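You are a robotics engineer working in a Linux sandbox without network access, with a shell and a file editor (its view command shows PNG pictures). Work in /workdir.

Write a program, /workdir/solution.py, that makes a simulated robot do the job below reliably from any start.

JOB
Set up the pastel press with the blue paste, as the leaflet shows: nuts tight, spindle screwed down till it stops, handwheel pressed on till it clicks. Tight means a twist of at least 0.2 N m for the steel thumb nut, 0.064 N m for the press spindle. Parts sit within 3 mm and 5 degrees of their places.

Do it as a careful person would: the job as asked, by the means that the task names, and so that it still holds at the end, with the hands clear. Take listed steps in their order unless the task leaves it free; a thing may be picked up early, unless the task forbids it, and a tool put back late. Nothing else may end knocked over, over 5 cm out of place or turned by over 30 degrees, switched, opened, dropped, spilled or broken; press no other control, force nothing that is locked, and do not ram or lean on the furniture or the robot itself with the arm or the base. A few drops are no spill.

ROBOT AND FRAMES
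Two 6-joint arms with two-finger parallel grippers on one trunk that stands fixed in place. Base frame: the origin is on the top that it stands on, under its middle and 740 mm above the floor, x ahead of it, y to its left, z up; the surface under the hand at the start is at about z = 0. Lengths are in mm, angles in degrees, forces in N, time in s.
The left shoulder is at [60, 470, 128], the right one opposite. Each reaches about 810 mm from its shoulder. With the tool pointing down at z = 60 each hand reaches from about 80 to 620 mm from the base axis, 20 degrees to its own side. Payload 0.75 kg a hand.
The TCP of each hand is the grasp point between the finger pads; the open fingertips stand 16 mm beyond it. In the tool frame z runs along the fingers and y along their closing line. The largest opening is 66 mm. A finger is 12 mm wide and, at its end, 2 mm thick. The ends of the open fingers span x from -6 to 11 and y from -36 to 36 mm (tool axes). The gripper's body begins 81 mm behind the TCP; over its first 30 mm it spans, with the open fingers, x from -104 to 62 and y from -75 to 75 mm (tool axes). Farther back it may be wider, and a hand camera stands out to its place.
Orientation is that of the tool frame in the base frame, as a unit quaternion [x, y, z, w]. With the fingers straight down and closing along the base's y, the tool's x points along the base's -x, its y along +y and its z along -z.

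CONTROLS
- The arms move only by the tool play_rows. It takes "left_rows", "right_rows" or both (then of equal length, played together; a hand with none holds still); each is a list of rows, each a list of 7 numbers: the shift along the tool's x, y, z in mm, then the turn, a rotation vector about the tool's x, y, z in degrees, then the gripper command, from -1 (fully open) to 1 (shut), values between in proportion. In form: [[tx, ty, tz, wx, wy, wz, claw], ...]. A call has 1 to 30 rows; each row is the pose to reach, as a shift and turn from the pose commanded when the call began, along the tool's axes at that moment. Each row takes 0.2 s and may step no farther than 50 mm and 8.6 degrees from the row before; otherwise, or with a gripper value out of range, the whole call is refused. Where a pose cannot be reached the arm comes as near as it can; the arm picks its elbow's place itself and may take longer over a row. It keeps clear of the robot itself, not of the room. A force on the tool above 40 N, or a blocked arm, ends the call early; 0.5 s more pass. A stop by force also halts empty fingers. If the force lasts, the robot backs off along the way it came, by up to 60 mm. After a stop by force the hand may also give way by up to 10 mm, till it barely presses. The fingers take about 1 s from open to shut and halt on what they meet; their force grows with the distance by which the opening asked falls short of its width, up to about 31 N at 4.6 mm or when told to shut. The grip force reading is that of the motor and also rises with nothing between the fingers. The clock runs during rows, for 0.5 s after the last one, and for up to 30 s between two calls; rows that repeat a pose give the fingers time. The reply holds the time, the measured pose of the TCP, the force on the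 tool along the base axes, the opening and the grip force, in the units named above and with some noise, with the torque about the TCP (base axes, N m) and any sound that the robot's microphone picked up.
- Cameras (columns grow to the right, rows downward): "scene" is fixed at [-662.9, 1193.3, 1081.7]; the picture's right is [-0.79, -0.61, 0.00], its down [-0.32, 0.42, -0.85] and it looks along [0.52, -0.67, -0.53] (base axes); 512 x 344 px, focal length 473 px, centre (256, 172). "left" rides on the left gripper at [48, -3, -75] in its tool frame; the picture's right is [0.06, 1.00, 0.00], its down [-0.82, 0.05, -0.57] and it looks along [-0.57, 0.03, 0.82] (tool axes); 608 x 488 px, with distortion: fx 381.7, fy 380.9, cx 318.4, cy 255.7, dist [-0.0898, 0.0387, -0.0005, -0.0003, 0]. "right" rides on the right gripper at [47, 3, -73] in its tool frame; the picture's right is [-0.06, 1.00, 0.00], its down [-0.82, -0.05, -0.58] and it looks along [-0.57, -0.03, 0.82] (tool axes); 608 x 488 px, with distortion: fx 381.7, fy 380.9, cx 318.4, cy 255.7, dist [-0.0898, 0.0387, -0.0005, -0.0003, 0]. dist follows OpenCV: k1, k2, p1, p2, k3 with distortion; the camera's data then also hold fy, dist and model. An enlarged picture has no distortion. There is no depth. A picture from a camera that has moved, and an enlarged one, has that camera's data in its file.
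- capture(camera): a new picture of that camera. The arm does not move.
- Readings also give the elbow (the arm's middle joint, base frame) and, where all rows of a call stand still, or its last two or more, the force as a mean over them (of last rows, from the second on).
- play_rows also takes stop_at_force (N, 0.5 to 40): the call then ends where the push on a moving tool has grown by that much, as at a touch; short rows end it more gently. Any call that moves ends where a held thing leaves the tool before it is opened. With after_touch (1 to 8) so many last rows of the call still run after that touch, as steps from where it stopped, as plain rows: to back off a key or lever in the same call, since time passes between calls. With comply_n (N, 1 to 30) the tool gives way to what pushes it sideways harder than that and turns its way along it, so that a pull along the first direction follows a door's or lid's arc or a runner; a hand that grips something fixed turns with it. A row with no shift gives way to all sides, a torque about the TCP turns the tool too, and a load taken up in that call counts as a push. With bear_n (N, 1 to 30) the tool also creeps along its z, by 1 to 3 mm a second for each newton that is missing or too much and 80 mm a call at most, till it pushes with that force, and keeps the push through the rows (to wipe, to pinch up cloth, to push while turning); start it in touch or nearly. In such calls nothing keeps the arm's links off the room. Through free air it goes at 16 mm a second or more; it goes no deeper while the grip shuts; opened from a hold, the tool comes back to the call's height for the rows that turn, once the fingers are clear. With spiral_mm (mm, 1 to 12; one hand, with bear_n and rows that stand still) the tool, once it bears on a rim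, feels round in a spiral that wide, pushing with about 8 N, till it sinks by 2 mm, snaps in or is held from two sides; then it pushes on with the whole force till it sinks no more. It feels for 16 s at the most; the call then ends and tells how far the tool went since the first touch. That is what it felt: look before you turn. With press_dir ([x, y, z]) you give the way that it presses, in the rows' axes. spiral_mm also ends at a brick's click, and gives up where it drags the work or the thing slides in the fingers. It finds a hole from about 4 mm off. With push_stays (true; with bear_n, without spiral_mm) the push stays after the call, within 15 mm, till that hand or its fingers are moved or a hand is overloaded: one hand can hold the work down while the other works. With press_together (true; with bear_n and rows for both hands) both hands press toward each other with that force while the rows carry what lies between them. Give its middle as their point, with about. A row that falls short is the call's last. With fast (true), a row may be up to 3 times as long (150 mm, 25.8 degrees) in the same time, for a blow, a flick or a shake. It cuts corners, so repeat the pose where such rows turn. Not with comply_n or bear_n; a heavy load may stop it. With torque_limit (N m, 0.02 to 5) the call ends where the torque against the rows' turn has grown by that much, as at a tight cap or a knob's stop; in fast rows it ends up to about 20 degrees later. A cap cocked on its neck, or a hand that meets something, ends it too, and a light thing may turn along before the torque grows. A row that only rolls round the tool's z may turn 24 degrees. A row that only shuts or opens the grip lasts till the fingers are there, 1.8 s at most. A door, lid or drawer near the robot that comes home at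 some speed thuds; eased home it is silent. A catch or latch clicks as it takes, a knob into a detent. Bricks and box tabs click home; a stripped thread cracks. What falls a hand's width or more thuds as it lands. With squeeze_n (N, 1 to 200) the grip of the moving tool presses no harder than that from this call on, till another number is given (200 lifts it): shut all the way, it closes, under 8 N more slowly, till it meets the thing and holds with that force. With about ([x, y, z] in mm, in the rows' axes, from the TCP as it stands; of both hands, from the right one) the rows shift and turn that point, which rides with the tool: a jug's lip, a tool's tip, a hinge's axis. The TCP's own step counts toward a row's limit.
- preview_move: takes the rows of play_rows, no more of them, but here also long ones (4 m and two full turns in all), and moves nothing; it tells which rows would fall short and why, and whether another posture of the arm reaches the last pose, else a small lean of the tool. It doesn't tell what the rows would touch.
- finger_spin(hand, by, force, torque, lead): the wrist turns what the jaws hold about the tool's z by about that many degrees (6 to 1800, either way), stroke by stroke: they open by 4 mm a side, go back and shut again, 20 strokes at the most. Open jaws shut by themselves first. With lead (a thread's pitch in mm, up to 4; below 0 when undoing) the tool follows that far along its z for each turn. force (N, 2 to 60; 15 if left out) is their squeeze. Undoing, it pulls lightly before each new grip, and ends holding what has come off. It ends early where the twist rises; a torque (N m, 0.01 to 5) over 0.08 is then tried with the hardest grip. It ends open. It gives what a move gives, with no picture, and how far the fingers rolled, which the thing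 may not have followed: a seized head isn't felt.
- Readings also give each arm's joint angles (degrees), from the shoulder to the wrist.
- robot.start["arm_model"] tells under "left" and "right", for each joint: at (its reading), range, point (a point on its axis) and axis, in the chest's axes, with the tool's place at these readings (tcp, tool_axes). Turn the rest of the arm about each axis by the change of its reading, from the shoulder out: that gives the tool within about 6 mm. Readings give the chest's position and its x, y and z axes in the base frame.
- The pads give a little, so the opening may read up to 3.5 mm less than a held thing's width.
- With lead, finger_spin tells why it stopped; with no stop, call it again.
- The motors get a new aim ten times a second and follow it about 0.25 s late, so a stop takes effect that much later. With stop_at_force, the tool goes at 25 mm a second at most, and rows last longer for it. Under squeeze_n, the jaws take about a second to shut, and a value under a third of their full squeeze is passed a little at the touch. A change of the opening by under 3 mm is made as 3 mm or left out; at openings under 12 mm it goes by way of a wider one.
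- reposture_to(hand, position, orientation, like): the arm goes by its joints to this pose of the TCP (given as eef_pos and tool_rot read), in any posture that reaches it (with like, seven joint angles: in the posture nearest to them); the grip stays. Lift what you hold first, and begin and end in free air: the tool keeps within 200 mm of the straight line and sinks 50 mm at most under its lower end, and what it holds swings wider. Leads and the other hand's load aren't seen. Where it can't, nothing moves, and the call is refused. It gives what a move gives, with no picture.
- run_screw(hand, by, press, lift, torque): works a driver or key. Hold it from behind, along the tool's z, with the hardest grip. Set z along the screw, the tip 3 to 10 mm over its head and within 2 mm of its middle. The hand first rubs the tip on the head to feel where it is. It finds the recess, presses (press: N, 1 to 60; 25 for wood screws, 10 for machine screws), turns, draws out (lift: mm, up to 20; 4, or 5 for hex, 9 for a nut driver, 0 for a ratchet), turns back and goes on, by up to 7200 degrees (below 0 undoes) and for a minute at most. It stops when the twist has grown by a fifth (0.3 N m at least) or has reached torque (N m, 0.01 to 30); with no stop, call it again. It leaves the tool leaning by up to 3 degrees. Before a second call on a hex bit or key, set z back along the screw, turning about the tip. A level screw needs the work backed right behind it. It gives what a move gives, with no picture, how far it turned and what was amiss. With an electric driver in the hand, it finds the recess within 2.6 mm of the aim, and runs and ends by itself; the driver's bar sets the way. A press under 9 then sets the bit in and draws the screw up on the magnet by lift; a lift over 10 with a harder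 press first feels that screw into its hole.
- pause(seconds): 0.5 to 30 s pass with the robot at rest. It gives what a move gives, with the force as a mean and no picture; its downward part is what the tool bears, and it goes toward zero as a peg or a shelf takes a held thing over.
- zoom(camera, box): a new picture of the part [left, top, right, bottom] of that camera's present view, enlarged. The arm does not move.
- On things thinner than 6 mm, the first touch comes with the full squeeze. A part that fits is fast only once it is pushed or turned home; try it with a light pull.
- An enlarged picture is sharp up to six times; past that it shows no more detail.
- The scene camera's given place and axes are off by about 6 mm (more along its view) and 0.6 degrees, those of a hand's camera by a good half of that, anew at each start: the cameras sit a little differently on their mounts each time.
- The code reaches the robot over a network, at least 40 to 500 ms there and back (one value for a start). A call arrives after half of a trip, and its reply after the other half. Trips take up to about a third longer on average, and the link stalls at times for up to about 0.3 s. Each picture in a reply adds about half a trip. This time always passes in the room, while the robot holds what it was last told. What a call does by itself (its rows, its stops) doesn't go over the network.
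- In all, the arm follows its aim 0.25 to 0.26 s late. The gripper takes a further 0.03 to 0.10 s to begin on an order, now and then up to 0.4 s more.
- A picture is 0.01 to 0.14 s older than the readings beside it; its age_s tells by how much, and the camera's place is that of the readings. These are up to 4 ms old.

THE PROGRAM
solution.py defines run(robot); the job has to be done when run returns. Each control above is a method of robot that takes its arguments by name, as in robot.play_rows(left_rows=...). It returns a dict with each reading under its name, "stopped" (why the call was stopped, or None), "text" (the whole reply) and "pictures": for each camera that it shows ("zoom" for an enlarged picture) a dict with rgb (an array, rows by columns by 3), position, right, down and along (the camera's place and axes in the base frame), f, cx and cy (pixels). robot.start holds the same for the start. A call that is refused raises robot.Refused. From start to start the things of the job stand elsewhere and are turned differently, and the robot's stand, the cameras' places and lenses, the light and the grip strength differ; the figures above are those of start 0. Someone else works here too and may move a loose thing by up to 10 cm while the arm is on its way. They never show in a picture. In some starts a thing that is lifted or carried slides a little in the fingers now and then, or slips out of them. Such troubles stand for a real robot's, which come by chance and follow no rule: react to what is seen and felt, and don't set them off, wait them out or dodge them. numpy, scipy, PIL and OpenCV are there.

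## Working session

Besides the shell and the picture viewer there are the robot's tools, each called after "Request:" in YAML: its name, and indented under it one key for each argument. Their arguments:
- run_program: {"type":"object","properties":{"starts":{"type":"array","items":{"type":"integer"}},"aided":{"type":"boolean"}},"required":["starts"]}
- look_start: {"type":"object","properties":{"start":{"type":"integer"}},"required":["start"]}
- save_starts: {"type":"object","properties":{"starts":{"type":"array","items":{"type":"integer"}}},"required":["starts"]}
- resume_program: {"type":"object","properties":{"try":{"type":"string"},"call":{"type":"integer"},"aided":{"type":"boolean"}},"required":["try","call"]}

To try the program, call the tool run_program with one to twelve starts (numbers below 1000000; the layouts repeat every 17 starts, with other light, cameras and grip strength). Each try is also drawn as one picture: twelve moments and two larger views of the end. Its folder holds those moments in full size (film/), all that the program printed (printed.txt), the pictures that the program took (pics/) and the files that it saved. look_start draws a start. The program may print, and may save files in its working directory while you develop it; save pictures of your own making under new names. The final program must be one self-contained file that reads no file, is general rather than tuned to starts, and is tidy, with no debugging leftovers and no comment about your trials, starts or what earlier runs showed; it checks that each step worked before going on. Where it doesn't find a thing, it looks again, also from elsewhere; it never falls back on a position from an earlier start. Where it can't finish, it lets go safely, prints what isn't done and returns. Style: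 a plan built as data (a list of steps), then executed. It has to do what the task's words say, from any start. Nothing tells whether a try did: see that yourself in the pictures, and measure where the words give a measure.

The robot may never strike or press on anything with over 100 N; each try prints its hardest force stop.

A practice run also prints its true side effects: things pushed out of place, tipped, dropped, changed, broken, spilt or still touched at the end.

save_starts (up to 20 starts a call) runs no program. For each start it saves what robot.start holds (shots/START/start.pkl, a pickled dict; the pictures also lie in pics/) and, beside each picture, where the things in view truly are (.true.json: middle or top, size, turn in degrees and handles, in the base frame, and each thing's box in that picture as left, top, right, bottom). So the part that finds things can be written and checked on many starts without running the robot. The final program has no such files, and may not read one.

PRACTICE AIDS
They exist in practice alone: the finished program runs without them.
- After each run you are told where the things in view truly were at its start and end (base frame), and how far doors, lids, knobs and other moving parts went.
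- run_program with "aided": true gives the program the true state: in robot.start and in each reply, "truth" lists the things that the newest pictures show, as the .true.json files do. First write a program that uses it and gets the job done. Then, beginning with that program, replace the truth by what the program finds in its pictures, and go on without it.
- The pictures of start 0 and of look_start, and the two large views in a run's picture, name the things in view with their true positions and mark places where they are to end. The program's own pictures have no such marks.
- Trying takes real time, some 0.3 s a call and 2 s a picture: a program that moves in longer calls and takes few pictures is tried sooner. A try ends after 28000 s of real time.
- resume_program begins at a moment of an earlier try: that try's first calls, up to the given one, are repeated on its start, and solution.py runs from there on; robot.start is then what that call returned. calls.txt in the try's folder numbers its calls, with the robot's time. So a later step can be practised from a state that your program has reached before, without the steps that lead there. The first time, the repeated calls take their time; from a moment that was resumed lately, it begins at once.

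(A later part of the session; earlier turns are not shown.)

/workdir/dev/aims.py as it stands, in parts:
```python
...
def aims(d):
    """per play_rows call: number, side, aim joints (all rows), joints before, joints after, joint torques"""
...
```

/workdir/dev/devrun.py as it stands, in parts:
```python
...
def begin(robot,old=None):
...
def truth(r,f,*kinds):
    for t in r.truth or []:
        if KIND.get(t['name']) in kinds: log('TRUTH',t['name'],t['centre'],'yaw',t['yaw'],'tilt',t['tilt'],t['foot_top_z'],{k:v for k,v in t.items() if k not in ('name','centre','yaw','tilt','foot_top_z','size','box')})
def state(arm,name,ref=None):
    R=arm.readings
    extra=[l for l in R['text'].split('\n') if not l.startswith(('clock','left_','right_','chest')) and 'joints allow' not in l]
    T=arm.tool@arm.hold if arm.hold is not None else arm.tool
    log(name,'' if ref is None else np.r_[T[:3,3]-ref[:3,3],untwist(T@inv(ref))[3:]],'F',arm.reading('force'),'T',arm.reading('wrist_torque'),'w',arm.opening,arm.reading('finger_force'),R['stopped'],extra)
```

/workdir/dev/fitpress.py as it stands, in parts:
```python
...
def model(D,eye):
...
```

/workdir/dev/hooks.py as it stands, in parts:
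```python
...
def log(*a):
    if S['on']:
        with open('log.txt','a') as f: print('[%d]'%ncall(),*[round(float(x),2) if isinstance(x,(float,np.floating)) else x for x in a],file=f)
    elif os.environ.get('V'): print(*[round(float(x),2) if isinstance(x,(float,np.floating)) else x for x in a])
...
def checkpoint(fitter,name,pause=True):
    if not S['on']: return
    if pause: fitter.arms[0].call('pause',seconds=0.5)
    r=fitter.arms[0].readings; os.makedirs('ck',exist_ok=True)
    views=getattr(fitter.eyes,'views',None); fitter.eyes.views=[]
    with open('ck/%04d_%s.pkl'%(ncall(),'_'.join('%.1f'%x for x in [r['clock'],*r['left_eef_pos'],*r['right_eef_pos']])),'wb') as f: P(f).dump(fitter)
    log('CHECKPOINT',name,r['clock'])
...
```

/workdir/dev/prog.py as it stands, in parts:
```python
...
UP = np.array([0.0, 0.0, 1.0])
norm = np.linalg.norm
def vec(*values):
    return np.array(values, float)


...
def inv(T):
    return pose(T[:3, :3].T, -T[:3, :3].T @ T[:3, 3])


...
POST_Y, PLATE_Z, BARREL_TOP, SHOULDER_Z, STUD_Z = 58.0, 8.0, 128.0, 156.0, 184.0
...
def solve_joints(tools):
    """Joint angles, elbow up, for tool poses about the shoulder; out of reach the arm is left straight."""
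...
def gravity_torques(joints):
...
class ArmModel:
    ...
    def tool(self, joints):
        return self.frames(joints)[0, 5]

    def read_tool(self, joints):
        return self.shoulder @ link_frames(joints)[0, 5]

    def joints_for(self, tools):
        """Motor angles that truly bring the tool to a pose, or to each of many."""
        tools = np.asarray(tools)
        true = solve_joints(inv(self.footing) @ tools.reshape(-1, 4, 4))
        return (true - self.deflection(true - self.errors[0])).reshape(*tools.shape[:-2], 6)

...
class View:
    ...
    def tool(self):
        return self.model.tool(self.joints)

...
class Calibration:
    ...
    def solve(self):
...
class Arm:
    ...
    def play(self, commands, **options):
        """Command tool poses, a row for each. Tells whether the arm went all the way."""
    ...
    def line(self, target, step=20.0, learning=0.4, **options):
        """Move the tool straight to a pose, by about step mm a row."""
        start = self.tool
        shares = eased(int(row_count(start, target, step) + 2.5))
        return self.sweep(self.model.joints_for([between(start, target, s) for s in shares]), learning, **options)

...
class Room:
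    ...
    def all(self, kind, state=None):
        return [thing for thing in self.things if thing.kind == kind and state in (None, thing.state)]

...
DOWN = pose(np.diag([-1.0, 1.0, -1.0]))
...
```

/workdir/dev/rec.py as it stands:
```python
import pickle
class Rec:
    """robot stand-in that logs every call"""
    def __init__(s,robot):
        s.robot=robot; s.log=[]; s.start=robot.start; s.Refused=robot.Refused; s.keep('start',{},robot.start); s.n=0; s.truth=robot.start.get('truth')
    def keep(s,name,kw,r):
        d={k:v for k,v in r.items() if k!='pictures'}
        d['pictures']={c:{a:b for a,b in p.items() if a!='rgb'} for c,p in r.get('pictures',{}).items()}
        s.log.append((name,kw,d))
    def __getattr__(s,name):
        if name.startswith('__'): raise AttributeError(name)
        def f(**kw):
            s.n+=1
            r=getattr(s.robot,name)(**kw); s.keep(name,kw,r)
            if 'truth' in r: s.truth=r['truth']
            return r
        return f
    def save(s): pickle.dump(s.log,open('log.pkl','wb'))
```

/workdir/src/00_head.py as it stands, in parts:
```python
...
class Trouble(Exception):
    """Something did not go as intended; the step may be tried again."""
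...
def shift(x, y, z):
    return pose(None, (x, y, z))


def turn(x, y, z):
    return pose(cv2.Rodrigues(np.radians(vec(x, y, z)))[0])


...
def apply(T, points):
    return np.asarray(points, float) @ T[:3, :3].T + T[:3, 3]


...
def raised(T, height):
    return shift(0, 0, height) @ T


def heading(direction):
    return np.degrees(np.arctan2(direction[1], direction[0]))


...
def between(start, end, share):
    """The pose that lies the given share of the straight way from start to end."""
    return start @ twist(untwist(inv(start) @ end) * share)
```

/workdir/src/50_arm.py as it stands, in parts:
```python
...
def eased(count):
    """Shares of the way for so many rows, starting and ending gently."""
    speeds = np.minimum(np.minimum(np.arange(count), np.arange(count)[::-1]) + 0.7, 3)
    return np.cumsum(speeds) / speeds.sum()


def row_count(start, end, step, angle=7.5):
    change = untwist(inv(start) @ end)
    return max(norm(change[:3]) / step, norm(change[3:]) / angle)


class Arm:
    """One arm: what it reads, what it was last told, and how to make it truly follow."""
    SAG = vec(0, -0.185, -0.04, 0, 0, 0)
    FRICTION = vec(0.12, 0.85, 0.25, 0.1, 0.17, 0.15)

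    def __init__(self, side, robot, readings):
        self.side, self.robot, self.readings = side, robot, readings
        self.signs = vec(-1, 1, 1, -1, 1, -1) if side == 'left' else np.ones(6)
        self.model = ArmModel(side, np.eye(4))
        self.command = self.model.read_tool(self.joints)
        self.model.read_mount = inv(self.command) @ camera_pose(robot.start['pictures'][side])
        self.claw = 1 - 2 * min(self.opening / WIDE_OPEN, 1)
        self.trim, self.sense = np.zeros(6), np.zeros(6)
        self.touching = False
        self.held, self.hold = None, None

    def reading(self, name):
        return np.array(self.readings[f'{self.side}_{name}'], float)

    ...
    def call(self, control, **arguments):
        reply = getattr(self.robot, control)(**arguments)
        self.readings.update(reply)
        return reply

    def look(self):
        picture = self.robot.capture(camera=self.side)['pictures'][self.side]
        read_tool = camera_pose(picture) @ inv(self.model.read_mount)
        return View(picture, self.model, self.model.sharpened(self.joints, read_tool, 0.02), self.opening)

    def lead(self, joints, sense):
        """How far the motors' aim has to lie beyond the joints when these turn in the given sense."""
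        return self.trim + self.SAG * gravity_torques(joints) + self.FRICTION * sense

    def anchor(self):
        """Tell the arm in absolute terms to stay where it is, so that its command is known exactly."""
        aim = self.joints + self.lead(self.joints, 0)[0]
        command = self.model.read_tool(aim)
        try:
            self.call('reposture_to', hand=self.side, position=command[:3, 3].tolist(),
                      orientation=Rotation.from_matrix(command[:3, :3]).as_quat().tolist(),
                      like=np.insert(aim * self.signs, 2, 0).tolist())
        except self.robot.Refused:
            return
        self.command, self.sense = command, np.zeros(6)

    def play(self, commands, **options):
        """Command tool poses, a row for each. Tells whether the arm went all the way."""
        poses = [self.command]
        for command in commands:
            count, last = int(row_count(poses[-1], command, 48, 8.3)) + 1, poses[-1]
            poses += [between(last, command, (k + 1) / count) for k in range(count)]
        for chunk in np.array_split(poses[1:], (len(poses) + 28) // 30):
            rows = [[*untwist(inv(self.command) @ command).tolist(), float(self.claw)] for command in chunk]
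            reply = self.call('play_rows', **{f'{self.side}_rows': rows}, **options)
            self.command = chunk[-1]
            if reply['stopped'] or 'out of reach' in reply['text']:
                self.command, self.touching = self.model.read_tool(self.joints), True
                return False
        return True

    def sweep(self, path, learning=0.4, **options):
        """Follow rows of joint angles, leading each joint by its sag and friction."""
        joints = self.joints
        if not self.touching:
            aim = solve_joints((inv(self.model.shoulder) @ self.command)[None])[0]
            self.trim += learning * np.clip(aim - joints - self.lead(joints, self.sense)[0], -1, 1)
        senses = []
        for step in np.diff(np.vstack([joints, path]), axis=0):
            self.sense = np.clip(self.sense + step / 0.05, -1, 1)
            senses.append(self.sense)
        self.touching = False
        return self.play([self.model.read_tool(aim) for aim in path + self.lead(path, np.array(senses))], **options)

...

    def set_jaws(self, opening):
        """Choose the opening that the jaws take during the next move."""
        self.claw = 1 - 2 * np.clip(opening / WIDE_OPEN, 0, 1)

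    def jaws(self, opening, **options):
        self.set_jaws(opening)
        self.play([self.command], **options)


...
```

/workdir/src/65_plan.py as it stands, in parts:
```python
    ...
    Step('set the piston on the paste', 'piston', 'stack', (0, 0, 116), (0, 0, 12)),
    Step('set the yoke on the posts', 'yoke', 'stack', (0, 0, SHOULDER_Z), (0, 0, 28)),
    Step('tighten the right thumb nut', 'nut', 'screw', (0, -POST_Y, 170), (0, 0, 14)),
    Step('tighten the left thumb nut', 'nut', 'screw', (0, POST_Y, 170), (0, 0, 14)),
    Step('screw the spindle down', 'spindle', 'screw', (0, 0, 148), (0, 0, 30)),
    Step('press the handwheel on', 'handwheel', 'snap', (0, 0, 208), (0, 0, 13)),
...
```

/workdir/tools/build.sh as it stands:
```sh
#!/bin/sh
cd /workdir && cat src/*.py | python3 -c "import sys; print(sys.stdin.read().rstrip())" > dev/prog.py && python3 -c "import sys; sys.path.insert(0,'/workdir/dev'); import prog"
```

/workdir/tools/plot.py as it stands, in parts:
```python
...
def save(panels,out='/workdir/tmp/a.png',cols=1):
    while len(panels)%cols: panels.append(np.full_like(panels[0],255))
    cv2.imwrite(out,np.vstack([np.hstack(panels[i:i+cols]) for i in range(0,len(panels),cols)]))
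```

```bash
cd /workdir; grep -v route runs/020_start3/log.txt | cut -c1-170
```

```text
[139] restored /workdir/runs/019_start3/ck/0139_255.0_308.8_-51.3_139.9_286.3_-470.2_330.4.pkl 1.09
[142] plain [-0.42  0.21  0.13  0.05  0.18 -0.04] F [  5.8 -11.3  -1.1] T [0.07 0.08 0.03] w 49.4 32.5 None []
[143] plain [-0.43  0.43 -0.15  0.06  0.18 -0.04] F [  6.5 -12.1  -0.3] T [0.09 0.06 0.02] w 49.4 32.0 None []
[144] plain [-0.4   0.36  0.23  0.03  0.17 -0.04] F [  6.  -12.6  -0.7] T [ 0.06  0.09 -0.02] w 49.4 32.7 None []
[145] plain [-0.25  0.24 -0.14  0.06  0.18 -0.03] F [  6.1 -11.6  -0.4] T [0.08 0.08 0.01] w 49.4 32.2 None []
[146] plain [-0.14  0.29 -0.46  0.06  0.18 -0.03] F [  6.3 -12.2  -0.8] T [0.05 0.07 0.  ] w 49.4 32.5 None []
[147] plain [-0.16  0.52  0.02  0.07  0.18 -0.03] F [  6.  -10.9  -0.2] T [ 0.06  0.05 -0.02] w 49.4 32.3 None []
[148] plain still [-0.17  0.53  0.11  0.04  0.17 -0.02] F [ 4.5 -7.7 -2.1] T [0.04 0.01 0.  ] w 49.4 31.4 None []
[149] plain still [-0.17  0.52  0.37  0.02  0.16 -0.02] F [ 4.5 -8.5 -3.1] T [ 0.02  0.04 -0.01] w 49.4 32.1 None []
[150] plain still [-0.34  0.67  0.89  0.01  0.15 -0.03] F [ 3.7 -8.2 -1.9] T [0.04 0.04 0.  ] w 49.4 31.9 None []
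[151] plain 2mm [ 0.2   0.35 -2.2   0.01  0.16 -0.01] F [  6.6 -11.7  -1.3] T [ 0.09  0.07 -0.03] w 49.4 32.1 None []
[152] plain 2mm [ 0.14  0.17 -4.1   0.03  0.17 -0.01] F [  5.4 -11.1  -0.2] T [ 0.07  0.08 -0.03] w 49.4 32.1 None []
[153] plain 2mm [ 0.1   0.62 -5.87  0.03  0.18  0.09] F [  5.3 -12.4  -0.4] T [0.08 0.09 0.01] w 49.4 31.8 None []
[154] plain 2mm [ 0.11  0.72 -7.94  0.03  0.08 -0.04] F [  5.  -11.   -0.2] T [0.1  0.04 0.02] w 49.4 32.2 None []
[155] comply [0.09 0.23 0.   0.04 0.18 0.02] F [  6.1 -12.3  -0.7] T [0.11 0.1  0.01] w 49.4 32.6 None []
[156] comply [0.09 0.23 0.09 0.04 0.18 0.02] F [  5.9 -12.4  -1. ] T [0.09 0.08 0.  ] w 49.4 32.1 None []
[157] comply [ 0.16  0.18 -0.27  0.05  0.18  0.02] F [  6.  -12.   -0.8] T [ 0.11  0.11 -0.01] w 49.4 31.9 None []
[158] comply [ 0.08  0.17 -0.01  0.03  0.17  0.02] F [  6.6 -11.2  -0.6] T [ 0.1   0.1  -0.02] w 49.4 31.9 None []
[159] comply [-0.02  0.37 -0.19  0.04  0.18  0.02] F [  5.9 -11.8  -1.6] T [ 0.08  0.1  -0.05] w 49.4 32.4 None []
[160] comply [ 0.04  0.34 -0.14  0.05  0.18  0.02] F [  6.1 -11.8   0.1] T [ 0.08  0.07 -0.03] w 49.4 32.2 None []
[161] comply still [ 0.06  0.37 -0.02  0.03  0.17  0.03] F [  5.6 -10.1  -0.3] T [ 0.09  0.1  -0.02] w 49.4 32.0 None []
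[162] comply still [0.05 0.48 0.23 0.02 0.16 0.03] F [  5.6 -11.2  -0.8] T [ 0.09  0.05 -0.02] w 49.4 32.2 None []
[163] comply still [-0.05  0.6   0.38  0.02  0.17  0.03] F [ 6.5 -9.7 -1.6] T [0.07 0.09 0.  ] w 49.4 32.3 None []
[164] comply 2mm [ 0.17  0.39 -1.45  0.01  0.16 -0.01] F [  6.3 -11.1  -0.4] T [ 0.11  0.08 -0.01] w 49.4 32.2 None []
[165] comply 2mm [ 0.18  0.37 -4.26  0.    0.17  0.08] F [  6. -11.  -1.] T [ 0.06  0.08 -0.02] w 49.4 32.2 None []
[166] comply 2mm [-0.01  0.55 -6.05  0.04  0.17 -0.05] F [  5.9 -10.8  -0.4] T [0.09 0.06 0.  ] w 49.4 32.1 None []
[167] comply 2mm [-0.02  0.73 -7.56  0.02  0.16 -0.04] F [  6.7 -11.2  -2.4] T [ 0.08  0.07 -0.01] w 49.4 32.4 None []
[168] stop [ 0.14  0.71 -0.06  0.06  0.17 -0.05] F [  5.9 -10.5  -1.9] T [0.02 0.06 0.01] w 49.4 31.7 None []
[169] stop [ 0.66 -0.03  0.14  0.04  0.2   0.17] F [  6.3 -11.8  -0.3] T [0.11 0.09 0.02] w 49.4 32.4 None []
[170] stop [0.28 0.41 0.55 0.06 0.18 0.08] F [  6.  -10.8   0.2] T [ 0.08  0.07 -0.05] w 49.4 32.2 None []
[171] stop [ 0.15  0.29 -0.61  0.03  0.17  0.03] F [  5. -11.  -1.] T [0.09 0.1  0.01] w 49.4 31.8 None []
[172] stop [ 0.3   0.18 -0.01  0.03  0.17  0.08] F [  5.8 -12.5  -0.6] T [ 0.08  0.06 -0.02] w 49.4 32.5 None []
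[173] stop [0.07 0.54 0.32 0.05 0.18 0.03] F [  5.9 -11.4  -1.4] T [0.07 0.07 0.02] w 49.4 32.3 None []
[174] stop still [0.03 0.71 0.53 0.04 0.17 0.03] F [ 4.1 -7.7 -1.5] T [0.06 0.07 0.  ] w 49.4 32.0 None []
[175] stop still [0.2  0.73 0.79 0.02 0.16 0.04] F [ 4.3 -8.7 -2.8] T [ 0.09  0.03 -0.01] w 49.4 31.9 None []
[176] stop still [0.25 0.8  1.03 0.03 0.11 0.04] F [ 2.9 -8.1 -2.5] T [ 0.04  0.05 -0.01] w 49.4 32.3 None []
[177] stop 2mm [ 0.24  0.35 -1.72 -0.01  0.15 -0.01] F [  6.  -11.4  -1. ] T [ 0.08  0.07 -0.03] w 49.4 32.3 None []
[178] stop 2mm [ 0.17  0.66 -3.65  0.03  0.16  0.  ] F [  7.5 -11.9   0.1] T [ 0.08  0.07 -0.01] w 49.4 32.0 None []
[179] stop 2mm [ 0.03  1.03 -5.51  0.03  0.18  0.1 ] F [  6.2 -11.9  -0.9] T [0.09 0.05 0.  ] w 49.4 32.5 None []
[180] stop 2mm [ 0.16  0.8  -5.29 -0.05  0.09 -0.03] F [ 4.7 -9.2 -0.9] T [ 0.1   0.06 -0.03] w 49.4 31.6 None []
[181] torque [0.11 0.22 0.64 0.04 0.18 0.07] F [  5.2 -10.7  -1. ] T [ 0.07  0.09 -0.03] w 49.4 32.0 None []
[182] torque [0.12 0.19 0.06 0.06 0.18 0.07] F [  6.6 -11.9  -0.6] T [0.08 0.08 0.02] w 49.4 32.1 None []
[183] torque [0.16 0.02 0.01 0.05 0.18 0.07] F [  5.9 -11.1  -0.5] T [ 0.06  0.08 -0.03] w 49.4 32.3 None []
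[184] torque [0.15 0.22 0.85 0.04 0.17 0.07] F [  5.2 -11.5  -1.3] T [0.09 0.07 0.01] w 49.4 32.3 None []
[185] torque [0.3  0.   0.32 0.04 0.17 0.07] F [  5.7 -12.9  -0.4] T [0.07 0.05 0.  ] w 49.4 32.6 None []
[186] torque [0.13 0.26 0.32 0.05 0.18 0.07] F [  6.7 -10.8  -1.4] T [ 0.11  0.09 -0.03] w 49.4 31.7 None []
[187] torque still [0.06 0.31 0.42 0.05 0.18 0.07] F [  5.1 -12.   -0.7] T [ 0.07  0.12 -0.02] w 49.4 32.4 None []
[188] torque still [0.02 0.49 0.64 0.05 0.18 0.07] F [  5.8 -10.4  -0.1] T [0.09 0.08 0.  ] w 49.4 32.3 None []
[189] torque still [0.03 0.55 0.82 0.04 0.18 0.07] F [  5.7 -10.2  -1.3] T [ 0.07  0.08 -0.01] w 49.4 32.1 None []
[190] torque 2mm [ 0.12  0.35 -1.57  0.04  0.17  0.03] F [  5.5 -11.8  -0.3] T [0.09 0.07 0.  ] w 49.4 32.1 None []
[191] torque 2mm [ 0.24  0.35 -3.32 -0.01  0.16  0.13] F [  5.6 -11.8  -1.1] T [ 0.08  0.08 -0.02] w 49.4 32.1 None []
[192] torque 2mm [ 0.12  0.49 -5.3   0.03  0.16  0.  ] F [  6.2 -12.2  -1. ] T [ 0.06  0.09 -0.03] w 49.4 32.3 None []
[193] torque 2mm [-0.08  0.86 -7.02  0.01  0.17  0.09] F [  4.6 -11.5  -0.2] T [ 0.05  0.1  -0.04] w 49.4 31.9 None []
```

```bash
cd /workdir && cat > tmp/t9.py <<'E'
import sys; sys.path.insert(0,'dev')
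from aims import *
def last_run(aim,q0,q,lead):
    return None
for d in ['015_start%d'%k for k in (0,1,2,3,6,7,14,16)]+['019_start3']:
    O=aims('runs/'+d)
    for side in ('left','right'):
        out=[]
        for j in range(6):
            X=[];Y=[]
            for o in O:
                if o['side']!=side or len(o['aim'])<6: continue
                dd=np.diff(o['aim'][-5:,j])
                if abs(dd.sum())<(2.5 if j==1 else 1) or (dd*dd.sum()<-1e-3).any(): continue
                g=gravity_torques(o['q'])[0,j]; s=np.sign(dd.sum())
                X.append([g,s,s*abs(g)] if j==1 else [g,s] if j in(2,3,4) else [s]); Y.append(o['aim'][-1,j]-o['q'][j])
            X=np.array(X);Y=np.array(Y)
            if len(Y)<3: out.append('-'); continue
            p0=np.array([-.185,.8,.06]) if j==1 else np.zeros(X.shape[1]); lam=np.diag([20,0.1,20]) if j==1 else 1e-2*np.eye(X.shape[1])
            c=p0+np.linalg.solve(X.T@X+lam,X.T@(Y-X@p0)); out.append('%s n%d r%.2f'%(np.array2string(c,precision=3 if j==1 else 2),len(Y),np.std(Y-X@c)))
        print(d[4:],side[0],' | '.join(out))
E
python3 tmp/t9.py
```

```text
start0 l [0.19] n13 r0.10 | [-0.198  0.537  0.084] n3 r0.17 | [-0.08  0.53] n6 r0.32 | [-0.41  0.21] n5 r0.09 | [-0.53  0.2 ] n6 r0.26 | [0.36] n7 r0.12
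start0 r [0.29] n17 r0.12 | [-0.199  0.645  0.054] n6 r0.11 | [-0.05  0.32] n9 r0.20 | [-0.39  0.23] n7 r0.13 | [-0.36  0.24] n8 r0.21 | [0.22] n9 r0.14
start1 l [0.13] n13 r0.12 | - | [-0.06  0.22] n5 r0.20 | [-0.61  0.09] n6 r0.15 | [-0.57  0.15] n5 r0.20 | [0.27] n7 r0.16
start1 r [0.18] n17 r0.14 | [-0.2    0.816  0.053] n9 r0.15 | [-0.07  0.52] n9 r0.22 | [-0.59  0.07] n7 r0.13 | [-0.39  0.27] n9 r0.14 | [0.13] n8 r0.20
start2 l [0.21] n14 r0.12 | [-0.179  0.469  0.08 ] n3 r0.17 | [-0.1   0.37] n6 r0.38 | [0.13 0.34] n5 r0.12 | [0.02 0.27] n4 r0.11 | [0.11] n7 r0.20
start2 r [0.13] n16 r0.15 | [-0.18  0.8   0.06] n7 r0.14 | [-0.07  0.4 ] n9 r0.32 | [-0.52  0.08] n5 r0.16 | [-0.01  0.2 ] n7 r0.25 | [0.14] n8 r0.16
start3 l [0.18] n13 r0.09 | [-0.174  0.724  0.056] n4 r0.11 | [-0.12  0.4 ] n7 r0.17 | [-0.43  0.19] n6 r0.09 | [0.06 0.08] n6 r0.14 | [0.24] n6 r0.20
start3 r [0.23] n16 r0.08 | [-0.164  0.615  0.061] n7 r0.15 | [-0.14  0.72] n8 r0.29 | [-0.49  0.14] n6 r0.11 | [0.22 0.39] n7 r0.12 | [0.16] n7 r0.21
start6 l [0.17] n15 r0.14 | [-0.168  0.656  0.062] n5 r0.12 | [-0.11  0.31] n7 r0.28 | [-0.24  0.21] n7 r0.15 | [-0.41  0.28] n7 r0.15 | [0.18] n8 r0.12
start6 r [0.16] n15 r0.09 | [-0.172  0.609  0.079] n5 r0.18 | [-0.14  0.51] n8 r0.39 | [-0.62  0.09] n5 r0.14 | [-0.03  0.21] n6 r0.28 | [0.18] n8 r0.10
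start7 l [0.21] n16 r0.13 | [-0.174  0.792  0.048] n6 r0.06 | [-0.1   0.57] n7 r0.24 | [-0.82  0.08] n7 r0.18 | [-0.25  0.3 ] n6 r0.18 | [0.18] n8 r0.22
start7 r [0.17] n17 r0.22 | [-0.179  0.534  0.075] n9 r0.12 | [-0.12  0.61] n10 r0.23 | [-0.51  0.19] n7 r0.09 | [0.18 0.32] n7 r0.10 | [0.26] n8 r0.32
start14 l [0.21] n14 r0.15 | - | [ 0.03 -0.07] n6 r0.16 | [0.12 0.3 ] n5 r0.14 | [-0.5  -0.01] n5 r0.09 | [0.19] n7 r0.22
start14 r [0.23] n15 r0.15 | [-0.183  0.848  0.05 ] n7 r0.21 | [-0.09  0.6 ] n9 r0.29 | [-0.43  0.22] n6 r0.13 | [0.41 0.42] n7 r0.14 | [0.18] n8 r0.24
start16 l [0.21] n14 r0.13 | [-0.191  0.591  0.06 ] n3 r0.05 | [-0.08  0.26] n5 r0.20 | [0.69 0.52] n6 r0.11 | [-0.11  0.18] n7 r0.13 | [0.29] n7 r0.06
start16 r [0.1] n16 r0.17 | [-0.163  0.533  0.081] n8 r0.10 | [-0.14  0.59] n8 r0.18 | [-0.78  0.16] n6 r0.13 | [1.02 0.32] n7 r0.11 | [0.18] n6 r0.17
start3 l [0.16] n16 r0.12 | [-0.21   0.792  0.066] n16 r0.13 | [-0.11  0.57] n31 r0.28 | [-0.77  0.17] n9 r0.11 | [-0.54  0.18] n33 r0.25 | [0.25] n18 r0.13
start3 r [0.09] n6 r0.05 | [-0.183  0.629  0.077] n5 r0.10 | [-0.09  0.49] n23 r0.20 | - | [0.15 0.23] n22 r0.20 | [0.15] n5 r0.09
```

```bash
cd /workdir && cat > tmp/t10.py <<'E'
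import sys; sys.path.insert(0,'dev')
from aims import *
import prog
O=sum((aims('runs/'+d) for d in ['015_start%d'%k for k in (0,1,2,3,6,7,14,16)]+['019_start3']),[])
def gt(q,m):
    old=prog.LINK_MASSES; prog.LINK_MASSES=m; g=prog.gravity_torques(q)[0]; prog.LINK_MASSES=old; return g
for j in range(6):
    X=[];Y=[]
    for o in O:
        if len(o['aim'])<6: continue
        dd=np.diff(o['aim'][-5:,j])
        if abs(dd.sum())<(2.5 if j==1 else 1.5) or (dd*dd.sum()<-1e-3).any(): continue
        g=gravity_torques(o['q'])[0,j]; s=np.sign(dd.sum()); z=gt(o['q'],[(5,(0,0,0),.9)])[j]
        X.append([g,s,s*abs(g),gt(o['q'],[(5,(100,0,0),.9)])[j]-z,gt(o['q'],[(5,(0,100,0),.9)])[j]-z]); Y.append(o['aim'][-1,j]-o['q'][j])
    X=np.array(X);Y=np.array(Y)
    for cols in ([0,1],[0,1,2],[0,1,2,3,4]):
        A=X[:,cols]; c=np.linalg.solve(A.T@A+1e-3*np.eye(len(cols)),A.T@Y); print(j,len(Y),np.array2string(c,precision=3),round(np.std(Y-A@c),3))
E
python3 tmp/t10.py
```

```text
0 253 [0.    0.189] 0.148
0 253 [0.    0.189 0.   ] 0.148
0 253 [0.    0.189 0.    0.    0.   ] 0.148
1 107 [-0.165  0.974] 0.23
1 107 [-0.189  0.595  0.081] 0.19
1 107 [-0.188  0.559  0.087  0.065  0.089] 0.181
2 162 [-0.1    0.491] 0.31
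2 162 [-0.098  0.699 -0.053] 0.31
2 162 [-0.101  0.614 -0.031 -0.038 -0.073] 0.307
3 89 [-0.512  0.17 ] 0.139
3 89 [-0.565  0.193 -0.117] 0.139
3 89 [-0.549  0.154 -0.006  0.127 -0.013] 0.124
4 144 [-0.239  0.229] 0.214
4 144 [-0.415  0.284 -0.369] 0.208
4 144 [-0.398  0.28  -0.325  0.048  0.015] 0.207
5 139 [0.    0.208] 0.203
5 139 [ 0.     0.208 -0.   ] 0.203
5 139 [ 0.     0.207 -0.     0.121  0.103] 0.197
```

```bash
cd /workdir && cat > solution.py <<'E'
import sys; sys.path.insert(0,'/workdir/dev')
from devrun import *
def run(robot):
    r,f=begin(robot)
    try:
        arm=[a for a in f.arms if a.held][0]
        arm.line(raised(arm.tool,45),8); arm.line(raised(arm.tool,-15),5,0); C=arm.command.copy(); ref=arm.tool@arm.hold
        H=(15,30,30,22,14,8,4,0)
        for name,A,extra in (('rot',(1,2,2,1.5,1,.6,.3,0),0),('rot+repeat',(1,2,2,1.5,1,.6,.3,0),1),('lastpure',(1,2,2,1.5,1,.5,0,0),0)):
            for k in range(6):
                arm.play([raised(C,h)@turn(0,a,a) for h,a in zip(H[:2],A)])
                arm.play([raised(C,h)@turn(0,a,a) for h,a in zip(H[2:],A[2:])]+[C]*extra); state(arm,name,ref)
                if k>3: arm.play([C]); state(arm,'   still',ref)
        for k in range(6):
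            arm.play([raised(C,h)@turn(0,a,a) for h,a in zip(H,(1,2,2,1.5,1,.6,.3,0))]); state(arm,'net zero',ref)
    except Exception: log(traceback.format_exc())
    finally: r.save()
E
```

```text
(no output)
```

Request:
resume_program:
  try: "019_start3"
  call: 139

```text
start 3: the program ran to its end; ended at 331 s after 50 calls; force stops 0; side effects: press barrel is still touched; picture: runs/021_start3/film.png
truly, at the start (base frame, mm): catch tray middle [137.0, 252.0, 8.0], turned -53.0 degrees; brass die middle [189.0, 129.0, 16.0], turned 46.0 degrees; steel barrel middle [287.0, 160.0, 35.0], turned -122.0 degrees; blue paste slug middle [409.0, 13.0, 23.0], turned 131.0 degrees; white piston middle [403.0, 175.0, 16.0], turned 123.0 degrees; red yoke middle [546.0, -236.0, 11.0], turned 61.0 degrees; steel thumb nut middle [422.0, -103.0, 8.0], turned 39.0 degrees; steel thumb nut middle [351.0, -339.0, 8.0], turned 120.0 degrees; press spindle middle [240.0, -235.0, 37.0], turned 68.0 degrees; press leaflet middle [604.0, 204.0, 133.0], turned -93.0 degrees
truly, at the end (base frame, mm): catch tray middle [285.0, -51.0, 16.0], turned 90.0 degrees; brass die middle [310.0, -49.0, 54.0], turned 52.0 degrees; steel barrel middle [315.0, -50.0, 139.0], turned 30.0 degrees; blue paste slug middle [409.0, 13.0, 23.0], turned 131.0 degrees; white piston middle [403.0, 175.0, 16.0], turned 123.0 degrees; red yoke middle [546.0, -236.0, 11.0], turned 61.0 degrees; steel thumb nut middle [422.0, -103.0, 8.0], turned 39.0 degrees; steel thumb nut middle [351.0, -339.0, 8.0], turned 120.0 degrees; black handwheel middle [171.0, -293.0, 9.0], turned 6.0 degrees; press leaflet middle [604.0, 204.0, 133.0], turned -93.0 degrees
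```

```bash
cd /workdir; grep -v route runs/021_start3/log.txt | cut -c1-100
```

```text
[139] restored /workdir/runs/019_start3/ck/0139_255.0_308.8_-51.3_139.9_286.3_-470.2_330.4.pkl 1.09
[143] rot [ 1.4   0.96  0.03 -0.05 -0.03  0.04] F [  6.1 -11.7  -0.4] T [ 0.07  0.07 -0.03] w 49.4 3
[145] rot [ 1.97  1.18  0.65 -0.1  -0.14  0.02] F [  6.1 -10.8  -0.4] T [ 0.07  0.05 -0.03] w 49.4 3
[147] rot [ 1.65  0.72  4.3  -0.33 -0.18  0.05] F [ 5.3 -9.2 -1.3] T [ 0.09  0.08 -0.05] w 49.4 31.6
[149] rot [ 2.41  0.58  5.41 -0.52 -0.21 -0.17] F [ 5.6 -8.7 -1.6] T [ 0.07  0.09 -0.03] w 49.4 31.9
[151] rot [ 1.82  1.31  4.96 -0.25 -0.34 -0.16] F [ 5.  -8.1 -1.2] T [ 0.09  0.06 -0.07] w 49.4 32.3
[152]    still [ 1.82  1.31  5.13 -0.27 -0.34 -0.16] F [ 3.3 -7.7 -1.6] T [ 0.1   0.09 -0.06] w 49.4
[154] rot [ 1.82  0.87  4.31 -0.43 -0.13 -0.15] F [ 5.3 -8.9 -2.2] T [ 0.06  0.02 -0.01] w 49.4 32.3
[155]    still [ 2.27  1.33  4.46 -0.3  -0.33  0.12] F [ 3.1 -5.6 -2.9] T [ 0.01  0.04 -0.02] w 49.4
[157] rot+repeat [ 1.26  0.05  7.67 -0.75 -0.15 -0.13] F [ 6.1 -9.1 -0.5] T [ 0.11  0.11 -0.03] w 49
[159] rot+repeat [ 1.55  0.54  6.87 -0.64 -0.21 -0.12] F [ 4.3 -8.6 -0.2] T [ 0.06  0.05 -0.03] w 49
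[161] rot+repeat [ 1.09 -0.01  6.79 -0.74 -0.16 -0.13] F [ 5.6 -9.1 -1. ] T [ 0.08  0.08 -0.06] w 49
[163] rot+repeat [ 1.05  0.63  6.16 -0.59 -0.18 -0.26] F [ 5.3 -8.3 -0.2] T [ 0.07  0.09 -0.05] w 49
[165] rot+repeat [ 0.95  0.8   7.47 -0.65 -0.14 -0.13] F [ 5.  -9.3 -0.6] T [ 0.05  0.08 -0.03] w 49
[166]    still [ 0.83  0.85  7.44 -0.64 -0.13 -0.13] F [ 5.  -8.  -1.1] T [ 0.06  0.04 -0.03] w 49.4
[168] rot+repeat [ 1.51  0.62  6.61 -0.64 -0.21 -0.06] F [ 5.6 -9.7 -1.2] T [ 0.08  0.03 -0.01] w 49
[169]    still [ 1.51  0.62  6.7  -0.64 -0.21 -0.06] F [ 5.9 -9.4 -1. ] T [ 0.09  0.03 -0.02] w 49.4
[171] lastpure [ 1.22  0.63 10.59 -0.76 -0.32  0.14] F [ 4.2 -6.  -0.7] T [ 0.08  0.06 -0.04] w 49.4
[173] lastpure [ 1.69  0.7   5.14 -0.55 -0.33  0.06] F [ 4.6 -8.5 -0.7] T [ 0.01  0.08 -0.02] w 49.4
[175] lastpure [ 1.63  0.82  8.86 -0.65 -0.43  0.14] F [ 4.9 -8.7 -0.4] T [ 0.06  0.08 -0.02] w 49.4
[177] lastpure [ 1.9   0.66  8.01 -0.75 -0.35 -0.1 ] F [ 4.4 -9.2 -2.1] T [ 0.08  0.07 -0.05] w 49.4
[179] lastpure [ 1.49  0.83  9.48 -0.75 -0.34  0.07] F [ 4.9 -9.5 -0.1] T [ 0.07  0.08 -0.02] w 49.4
[180]    still [ 1.54  0.81  9.24 -0.76 -0.34  0.02] F [ 1.4 -1.5 -3.4] T [-0.02  0.02 -0.01] w 49.4
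[182] lastpure [ 1.55  0.73  6.67 -0.63 -0.34  0.24] F [ 5.2 -9.3 -1.2] T [ 0.06  0.09 -0.03] w 49.4
[183]    still [ 1.51  0.62  6.47 -0.64 -0.35  0.24] F [ 4.8 -7.9 -0.6] T [0.11 0.1  0.01] w 49.4 32
[184] net zero [ 1.56  0.73 11.1  -0.84 -0.46 -0.03] F [ 5.1 -8.8 -1.1] T [0.02 0.07 0.  ] w 49.4 31
[185] net zero [ 1.78  0.51 12.85 -1.   -0.55 -0.2 ] F [ 3.1 -3.1 -2.2] T [ 0.    0.05 -0.02] w 49.4
[186] net zero [ 1.68  0.13 13.79 -1.05 -0.62  0.01] F [ 4.1 -6.8 -1.4] T [ 0.04  0.03 -0.03] w 49.4
[187] net zero [ 1.24  0.13 10.91 -0.98 -0.46 -0.26] F [ 3.8 -8.6 -0.1] T [ 0.09  0.02 -0.04] w 49.4
[188] net zero [ 1.91  0.63 10.66 -0.89 -0.51 -0.01] F [ 4.2 -8.1 -1.1] T [ 0.09  0.03 -0.04] w 49.4
[189] net zero [ 1.5   0.72 12.48 -1.   -0.4  -0.02] F [ 4.7 -8.  -0.8] T [ 0.09  0.04 -0.01] w 49.4
```

```bash
cd /workdir && python3 - <<'E'
s=open('src/50_arm.py').read()
s=s.replace('''    SAG = vec(0, -0.185, -0.04, 0, 0, 0)
    FRICTION = vec(0.12, 0.85, 0.25, 0.1, 0.17, 0.15)
''','''    SAG = vec(0, -0.188, -0.1, -0.5, -0.3, 0)
    FRICTION, LOAD_FRICTION = vec(0.16, 0.58, 0.47, 0.16, 0.22, 0.2), vec(0, 0.08, 0, 0, 0, 0)
''')
s=s.replace('''        self.trim, self.sense = np.zeros(6), np.zeros(6)
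        self.touching = False
''','''        self.trim = np.zeros(6)
''')
s=s.replace('''        return self.trim + self.SAG * gravity_torques(joints) + self.FRICTION * sense
''','''        torques = gravity_torques(joints).reshape(joints.shape)
        return self.trim + self.SAG * torques + (self.FRICTION + self.LOAD_FRICTION * abs(torques)) * sense

    def strain(self):
        """How far the motors' aim lies beyond the joints now."""
        return solve_joints((inv(self.model.shoulder) @ self.command)[None])[0] - self.joints
''')
s=s.replace("self.lead(self.joints, 0)[0]","self.lead(self.joints, 0)").replace("        self.command, self.sense = command, np.zeros(6)\n","        self.command = command\n")
s=s.replace("self.command, self.touching = self.model.read_tool(self.joints), True","self.command = self.model.read_tool(self.joints)")
a=s.index("    def sweep("); b=s.index("    def set_jaws(")
s=s[:a]+'''    def sweep(self, path, learning=0.5, **options):
        """Follow rows of joint angles, leading each joint by its sag and friction, and learn from how it ends."""
        joints = self.joints
        middle = self.lead(joints, 0)
        runs = [np.clip((self.strain() - middle) / (self.lead(joints, 1) - middle), -1, 1)]
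        for step in np.diff(np.vstack([joints, path]), axis=0):
            runs.append(np.clip(np.where(step * runs[-1] < 0, np.clip(runs[-1], -1, 1), runs[-1]) + step / 0.1, -6, 6))
        commands = [self.model.read_tool(aim) for aim in path + self.lead(path, np.clip(runs[1:], -1, 1))]
        if not self.play(commands + commands[-1:], **options):
            return False
        surprise = np.clip(self.strain() - self.lead(self.joints, np.sign(runs[-1])), -0.5, 0.5)
        self.trim += learning * surprise * (abs(runs[-1]) == 6)
        return True

    def line(self, target, step=12.0, **options):
        """Move the tool straight to a pose, by about step mm a row."""
        start = self.tool
        shares = eased(int(row_count(start, target, step) + 2.5))
        return self.sweep(self.model.joints_for([between(start, target, share) for share in shares]), **options)

    def glide(self, *offsets, step=3.0, **options):
        """Shift the command by each offset in turn. Rows that do not turn are followed most repeatably."""
        commands = [self.command]
        for offset in offsets:
            commands += [shift(*offset * share) @ commands[-1] for share in eased(int(norm(offset) / step + 1.5))]
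        return self.play(commands[1:], **options)

    def settle(self, goal, point, within):
        """Bring a point of the tool within so many mm of a goal, each time coming down in just the same way."""
        run_up = 30 * UP + 5 * turn(0, 0, self.joints[0])[:3, 1]
        for attempt in range(7):
            miss = goal - apply(self.tool, point)
            log('   settle', -miss)  #D
            if norm(miss[:2]) < within * (1 + 0.15 * attempt) and -4 < miss[2] < 2:
                return
            self.glide(miss + run_up, -run_up, step=10)
        raise Trouble(f'the {self.side} arm does not come to rest where it should')

    def lower(self, height, force=6.0):
        """Go straight down to a height, or till something bears the tool. Gives what is left of the way."""
        for _ in range(14):
            gap = self.tool[2, 3] - height
            log('   lower', gap, self.tool[:2, 3], self.reading('force'))  #D
            if gap < 0.6 or self.reading('force')[2] > force or not self.glide(-UP * min(gap, 7)):
                break
        return self.tool[2, 3] - height

'''+s[b:]
open('src/50_arm.py','w').write(s)
s=open('src/65_plan.py').read()
s=s.replace("(0, 0, SHOULDER_Z), (0, 0, 28)","(0, 0, 148), (0, 0, 36)").replace("170), (0, 0, 14)","162), (0, 0, 22)").replace("(0, 0, 148), (0, 0, 30)","(0, 0, 148), (0, 0, 22)")
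open('src/65_plan.py','w').write(s)
E
sh tools/build.sh
cat > solution.py <<'E'
import sys; sys.path.insert(0,'/workdir/dev')
from devrun import *
def run(robot):
    r,f=begin(robot)
    try:
        arm=[a for a in f.arms if a.held][0]; seat=raised(f.seat,-8); y=f.room.all('yoke')[0]; y.pose=raised(y.pose,-8)
        def rep(n):
            state(arm,n,seat); f.eyes.look(arm); r.truth=[t for t in r.truth if t['centre'][2]>100]; truth(r,f,'nut')
        arm.jaws(36); rep('open')
        T=shift(*seat[:3,3]+(0,0,16+3.5+16))@turn(0,0,heading(arm.tool[:3,0])+180)@DOWN
        arm.line(raised(T,15)); arm.settle(T[:3,3]+15*UP,(0,0,0),.6); arm.lower(T[2,3]); arm.hold=inv(T)@raised(seat,16); rep('upright'); log(arm.joints)
        checkpoint(f,'upright')
        for by in (90,360):
            arm.call('finger_spin',hand=arm.side,by=by,lead=2,force=15,torque=0.3); rep('spin %d'%by); log(arm.joints,arm.readings['clock'])
    except Exception: log(traceback.format_exc())
    finally: r.save()
E
```

```text
(no output)
```

Request:
resume_program:
  try: "019_start3"
  call: 235
  aided: true

```text
start 3: the program ran to its end; ended at 467 s after 14 calls; force stops 0; side effects: none; picture: runs/022_start3/film.png
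truly, at the start (base frame, mm): catch tray middle [137.0, 252.0, 8.0], turned -53.0 degrees; brass die middle [189.0, 129.0, 16.0], turned 46.0 degrees; steel barrel middle [287.0, 160.0, 35.0], turned -122.0 degrees; blue paste slug middle [409.0, 13.0, 23.0], turned 131.0 degrees; white piston middle [403.0, 175.0, 16.0], turned 123.0 degrees; red yoke middle [546.0, -236.0, 11.0], turned 61.0 degrees; steel thumb nut middle [422.0, -103.0, 8.0], turned 39.0 degrees; steel thumb nut middle [351.0, -339.0, 8.0], turned 120.0 degrees; press spindle middle [240.0, -235.0, 37.0], turned 68.0 degrees; press leaflet middle [604.0, 204.0, 133.0], turned -93.0 degrees
truly, at the end (base frame, mm): catch tray middle [285.0, -51.0, 16.0], turned 90.0 degrees; brass die middle [309.0, -50.0, 54.0], turned 55.0 degrees; steel barrel middle [310.0, -50.0, 93.0], turned 34.0 degrees; white piston middle [310.0, -50.0, 132.0], turned 75.0 degrees; red yoke middle [308.0, -49.0, 159.0], turned 0.0 degrees; steel thumb nut middle [422.0, -108.0, 8.0], turned 48.0 degrees; press spindle middle [240.0, -235.0, 37.0], turned 68.0 degrees; black handwheel middle [171.0, -293.0, 9.0], turned 6.0 degrees; press leaflet middle [604.0, 204.0, 133.0], turned -93.0 degrees
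```

```bash
cd /workdir; grep -v route runs/022_start3/log.txt | cut -c1-400
```

```text
[235] restored /workdir/runs/019_start3/ck/0235_411.0_282.3_469.8_331.8_309.4_-101.2_195.5.pkl 11.68
[236] open [-1.13  2.01 20.53  1.47 -0.68  0.41] F [0.3 1.5 1.3] T [0.06 0.02 0.  ] w 36.0 0.1 None ["right hand out of reach, approached as far as the arm can: row 1 (row 1: the arm can't take that pose from this posture; short by 0.0 mm and 3.0 degrees)"]
[238]    settle [ -1.85  -2.38 -10.67]
[239]    settle [-1.79  0.66  7.68]
[240]    settle [ 0.4  -0.49  0.18]
[240]    lower 15.18 [ 305.8  -108.16] [1.8 4.1 2.2]
[241]    lower 7.46 [ 305.77 -107.97] [2.5 3.6 2. ]
[242]    lower 1.27 [ 306.02 -108.14] [2.1 2.8 1.8]
[243]    lower 0.39 [ 306.11 -108.37] [1.5 3.4 2.4]
[243] upright [ 1.14 -0.13 16.41  1.69 -1.27 -0.25] F [1.5 3.4 2.4] T [-0.09  0.04  0.  ] w 36.0 0.0 None []
[244] [56.05 14.08 77.38 -0.32 85.29  5.32]
[245] CHECKPOINT upright 425.6
[246] spin 90 [  0.05  -0.2   15.54   2.42   0.49 -89.86] F [0.9 1.4 0.5] T [ 0.09 -0.03  0.03] w 14.4 0.0 None ['fingers rolled: 90.0', 'strokes: 2']
[247] [56.1  13.86 77.87 -0.2  84.9  95.01] 435.3
[248] spin 360 [ -0.92   0.46  16.46   2.23   0.4  -88.57] F [-0.1  0.1 -0.1] T [-0.09  0.    0.01] w 14.4 0.1 None ['fingers rolled: 360.0', 'strokes: 3']
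[249] [56.27 13.99 77.49 -0.23 85.33 93.89] 467.2
```

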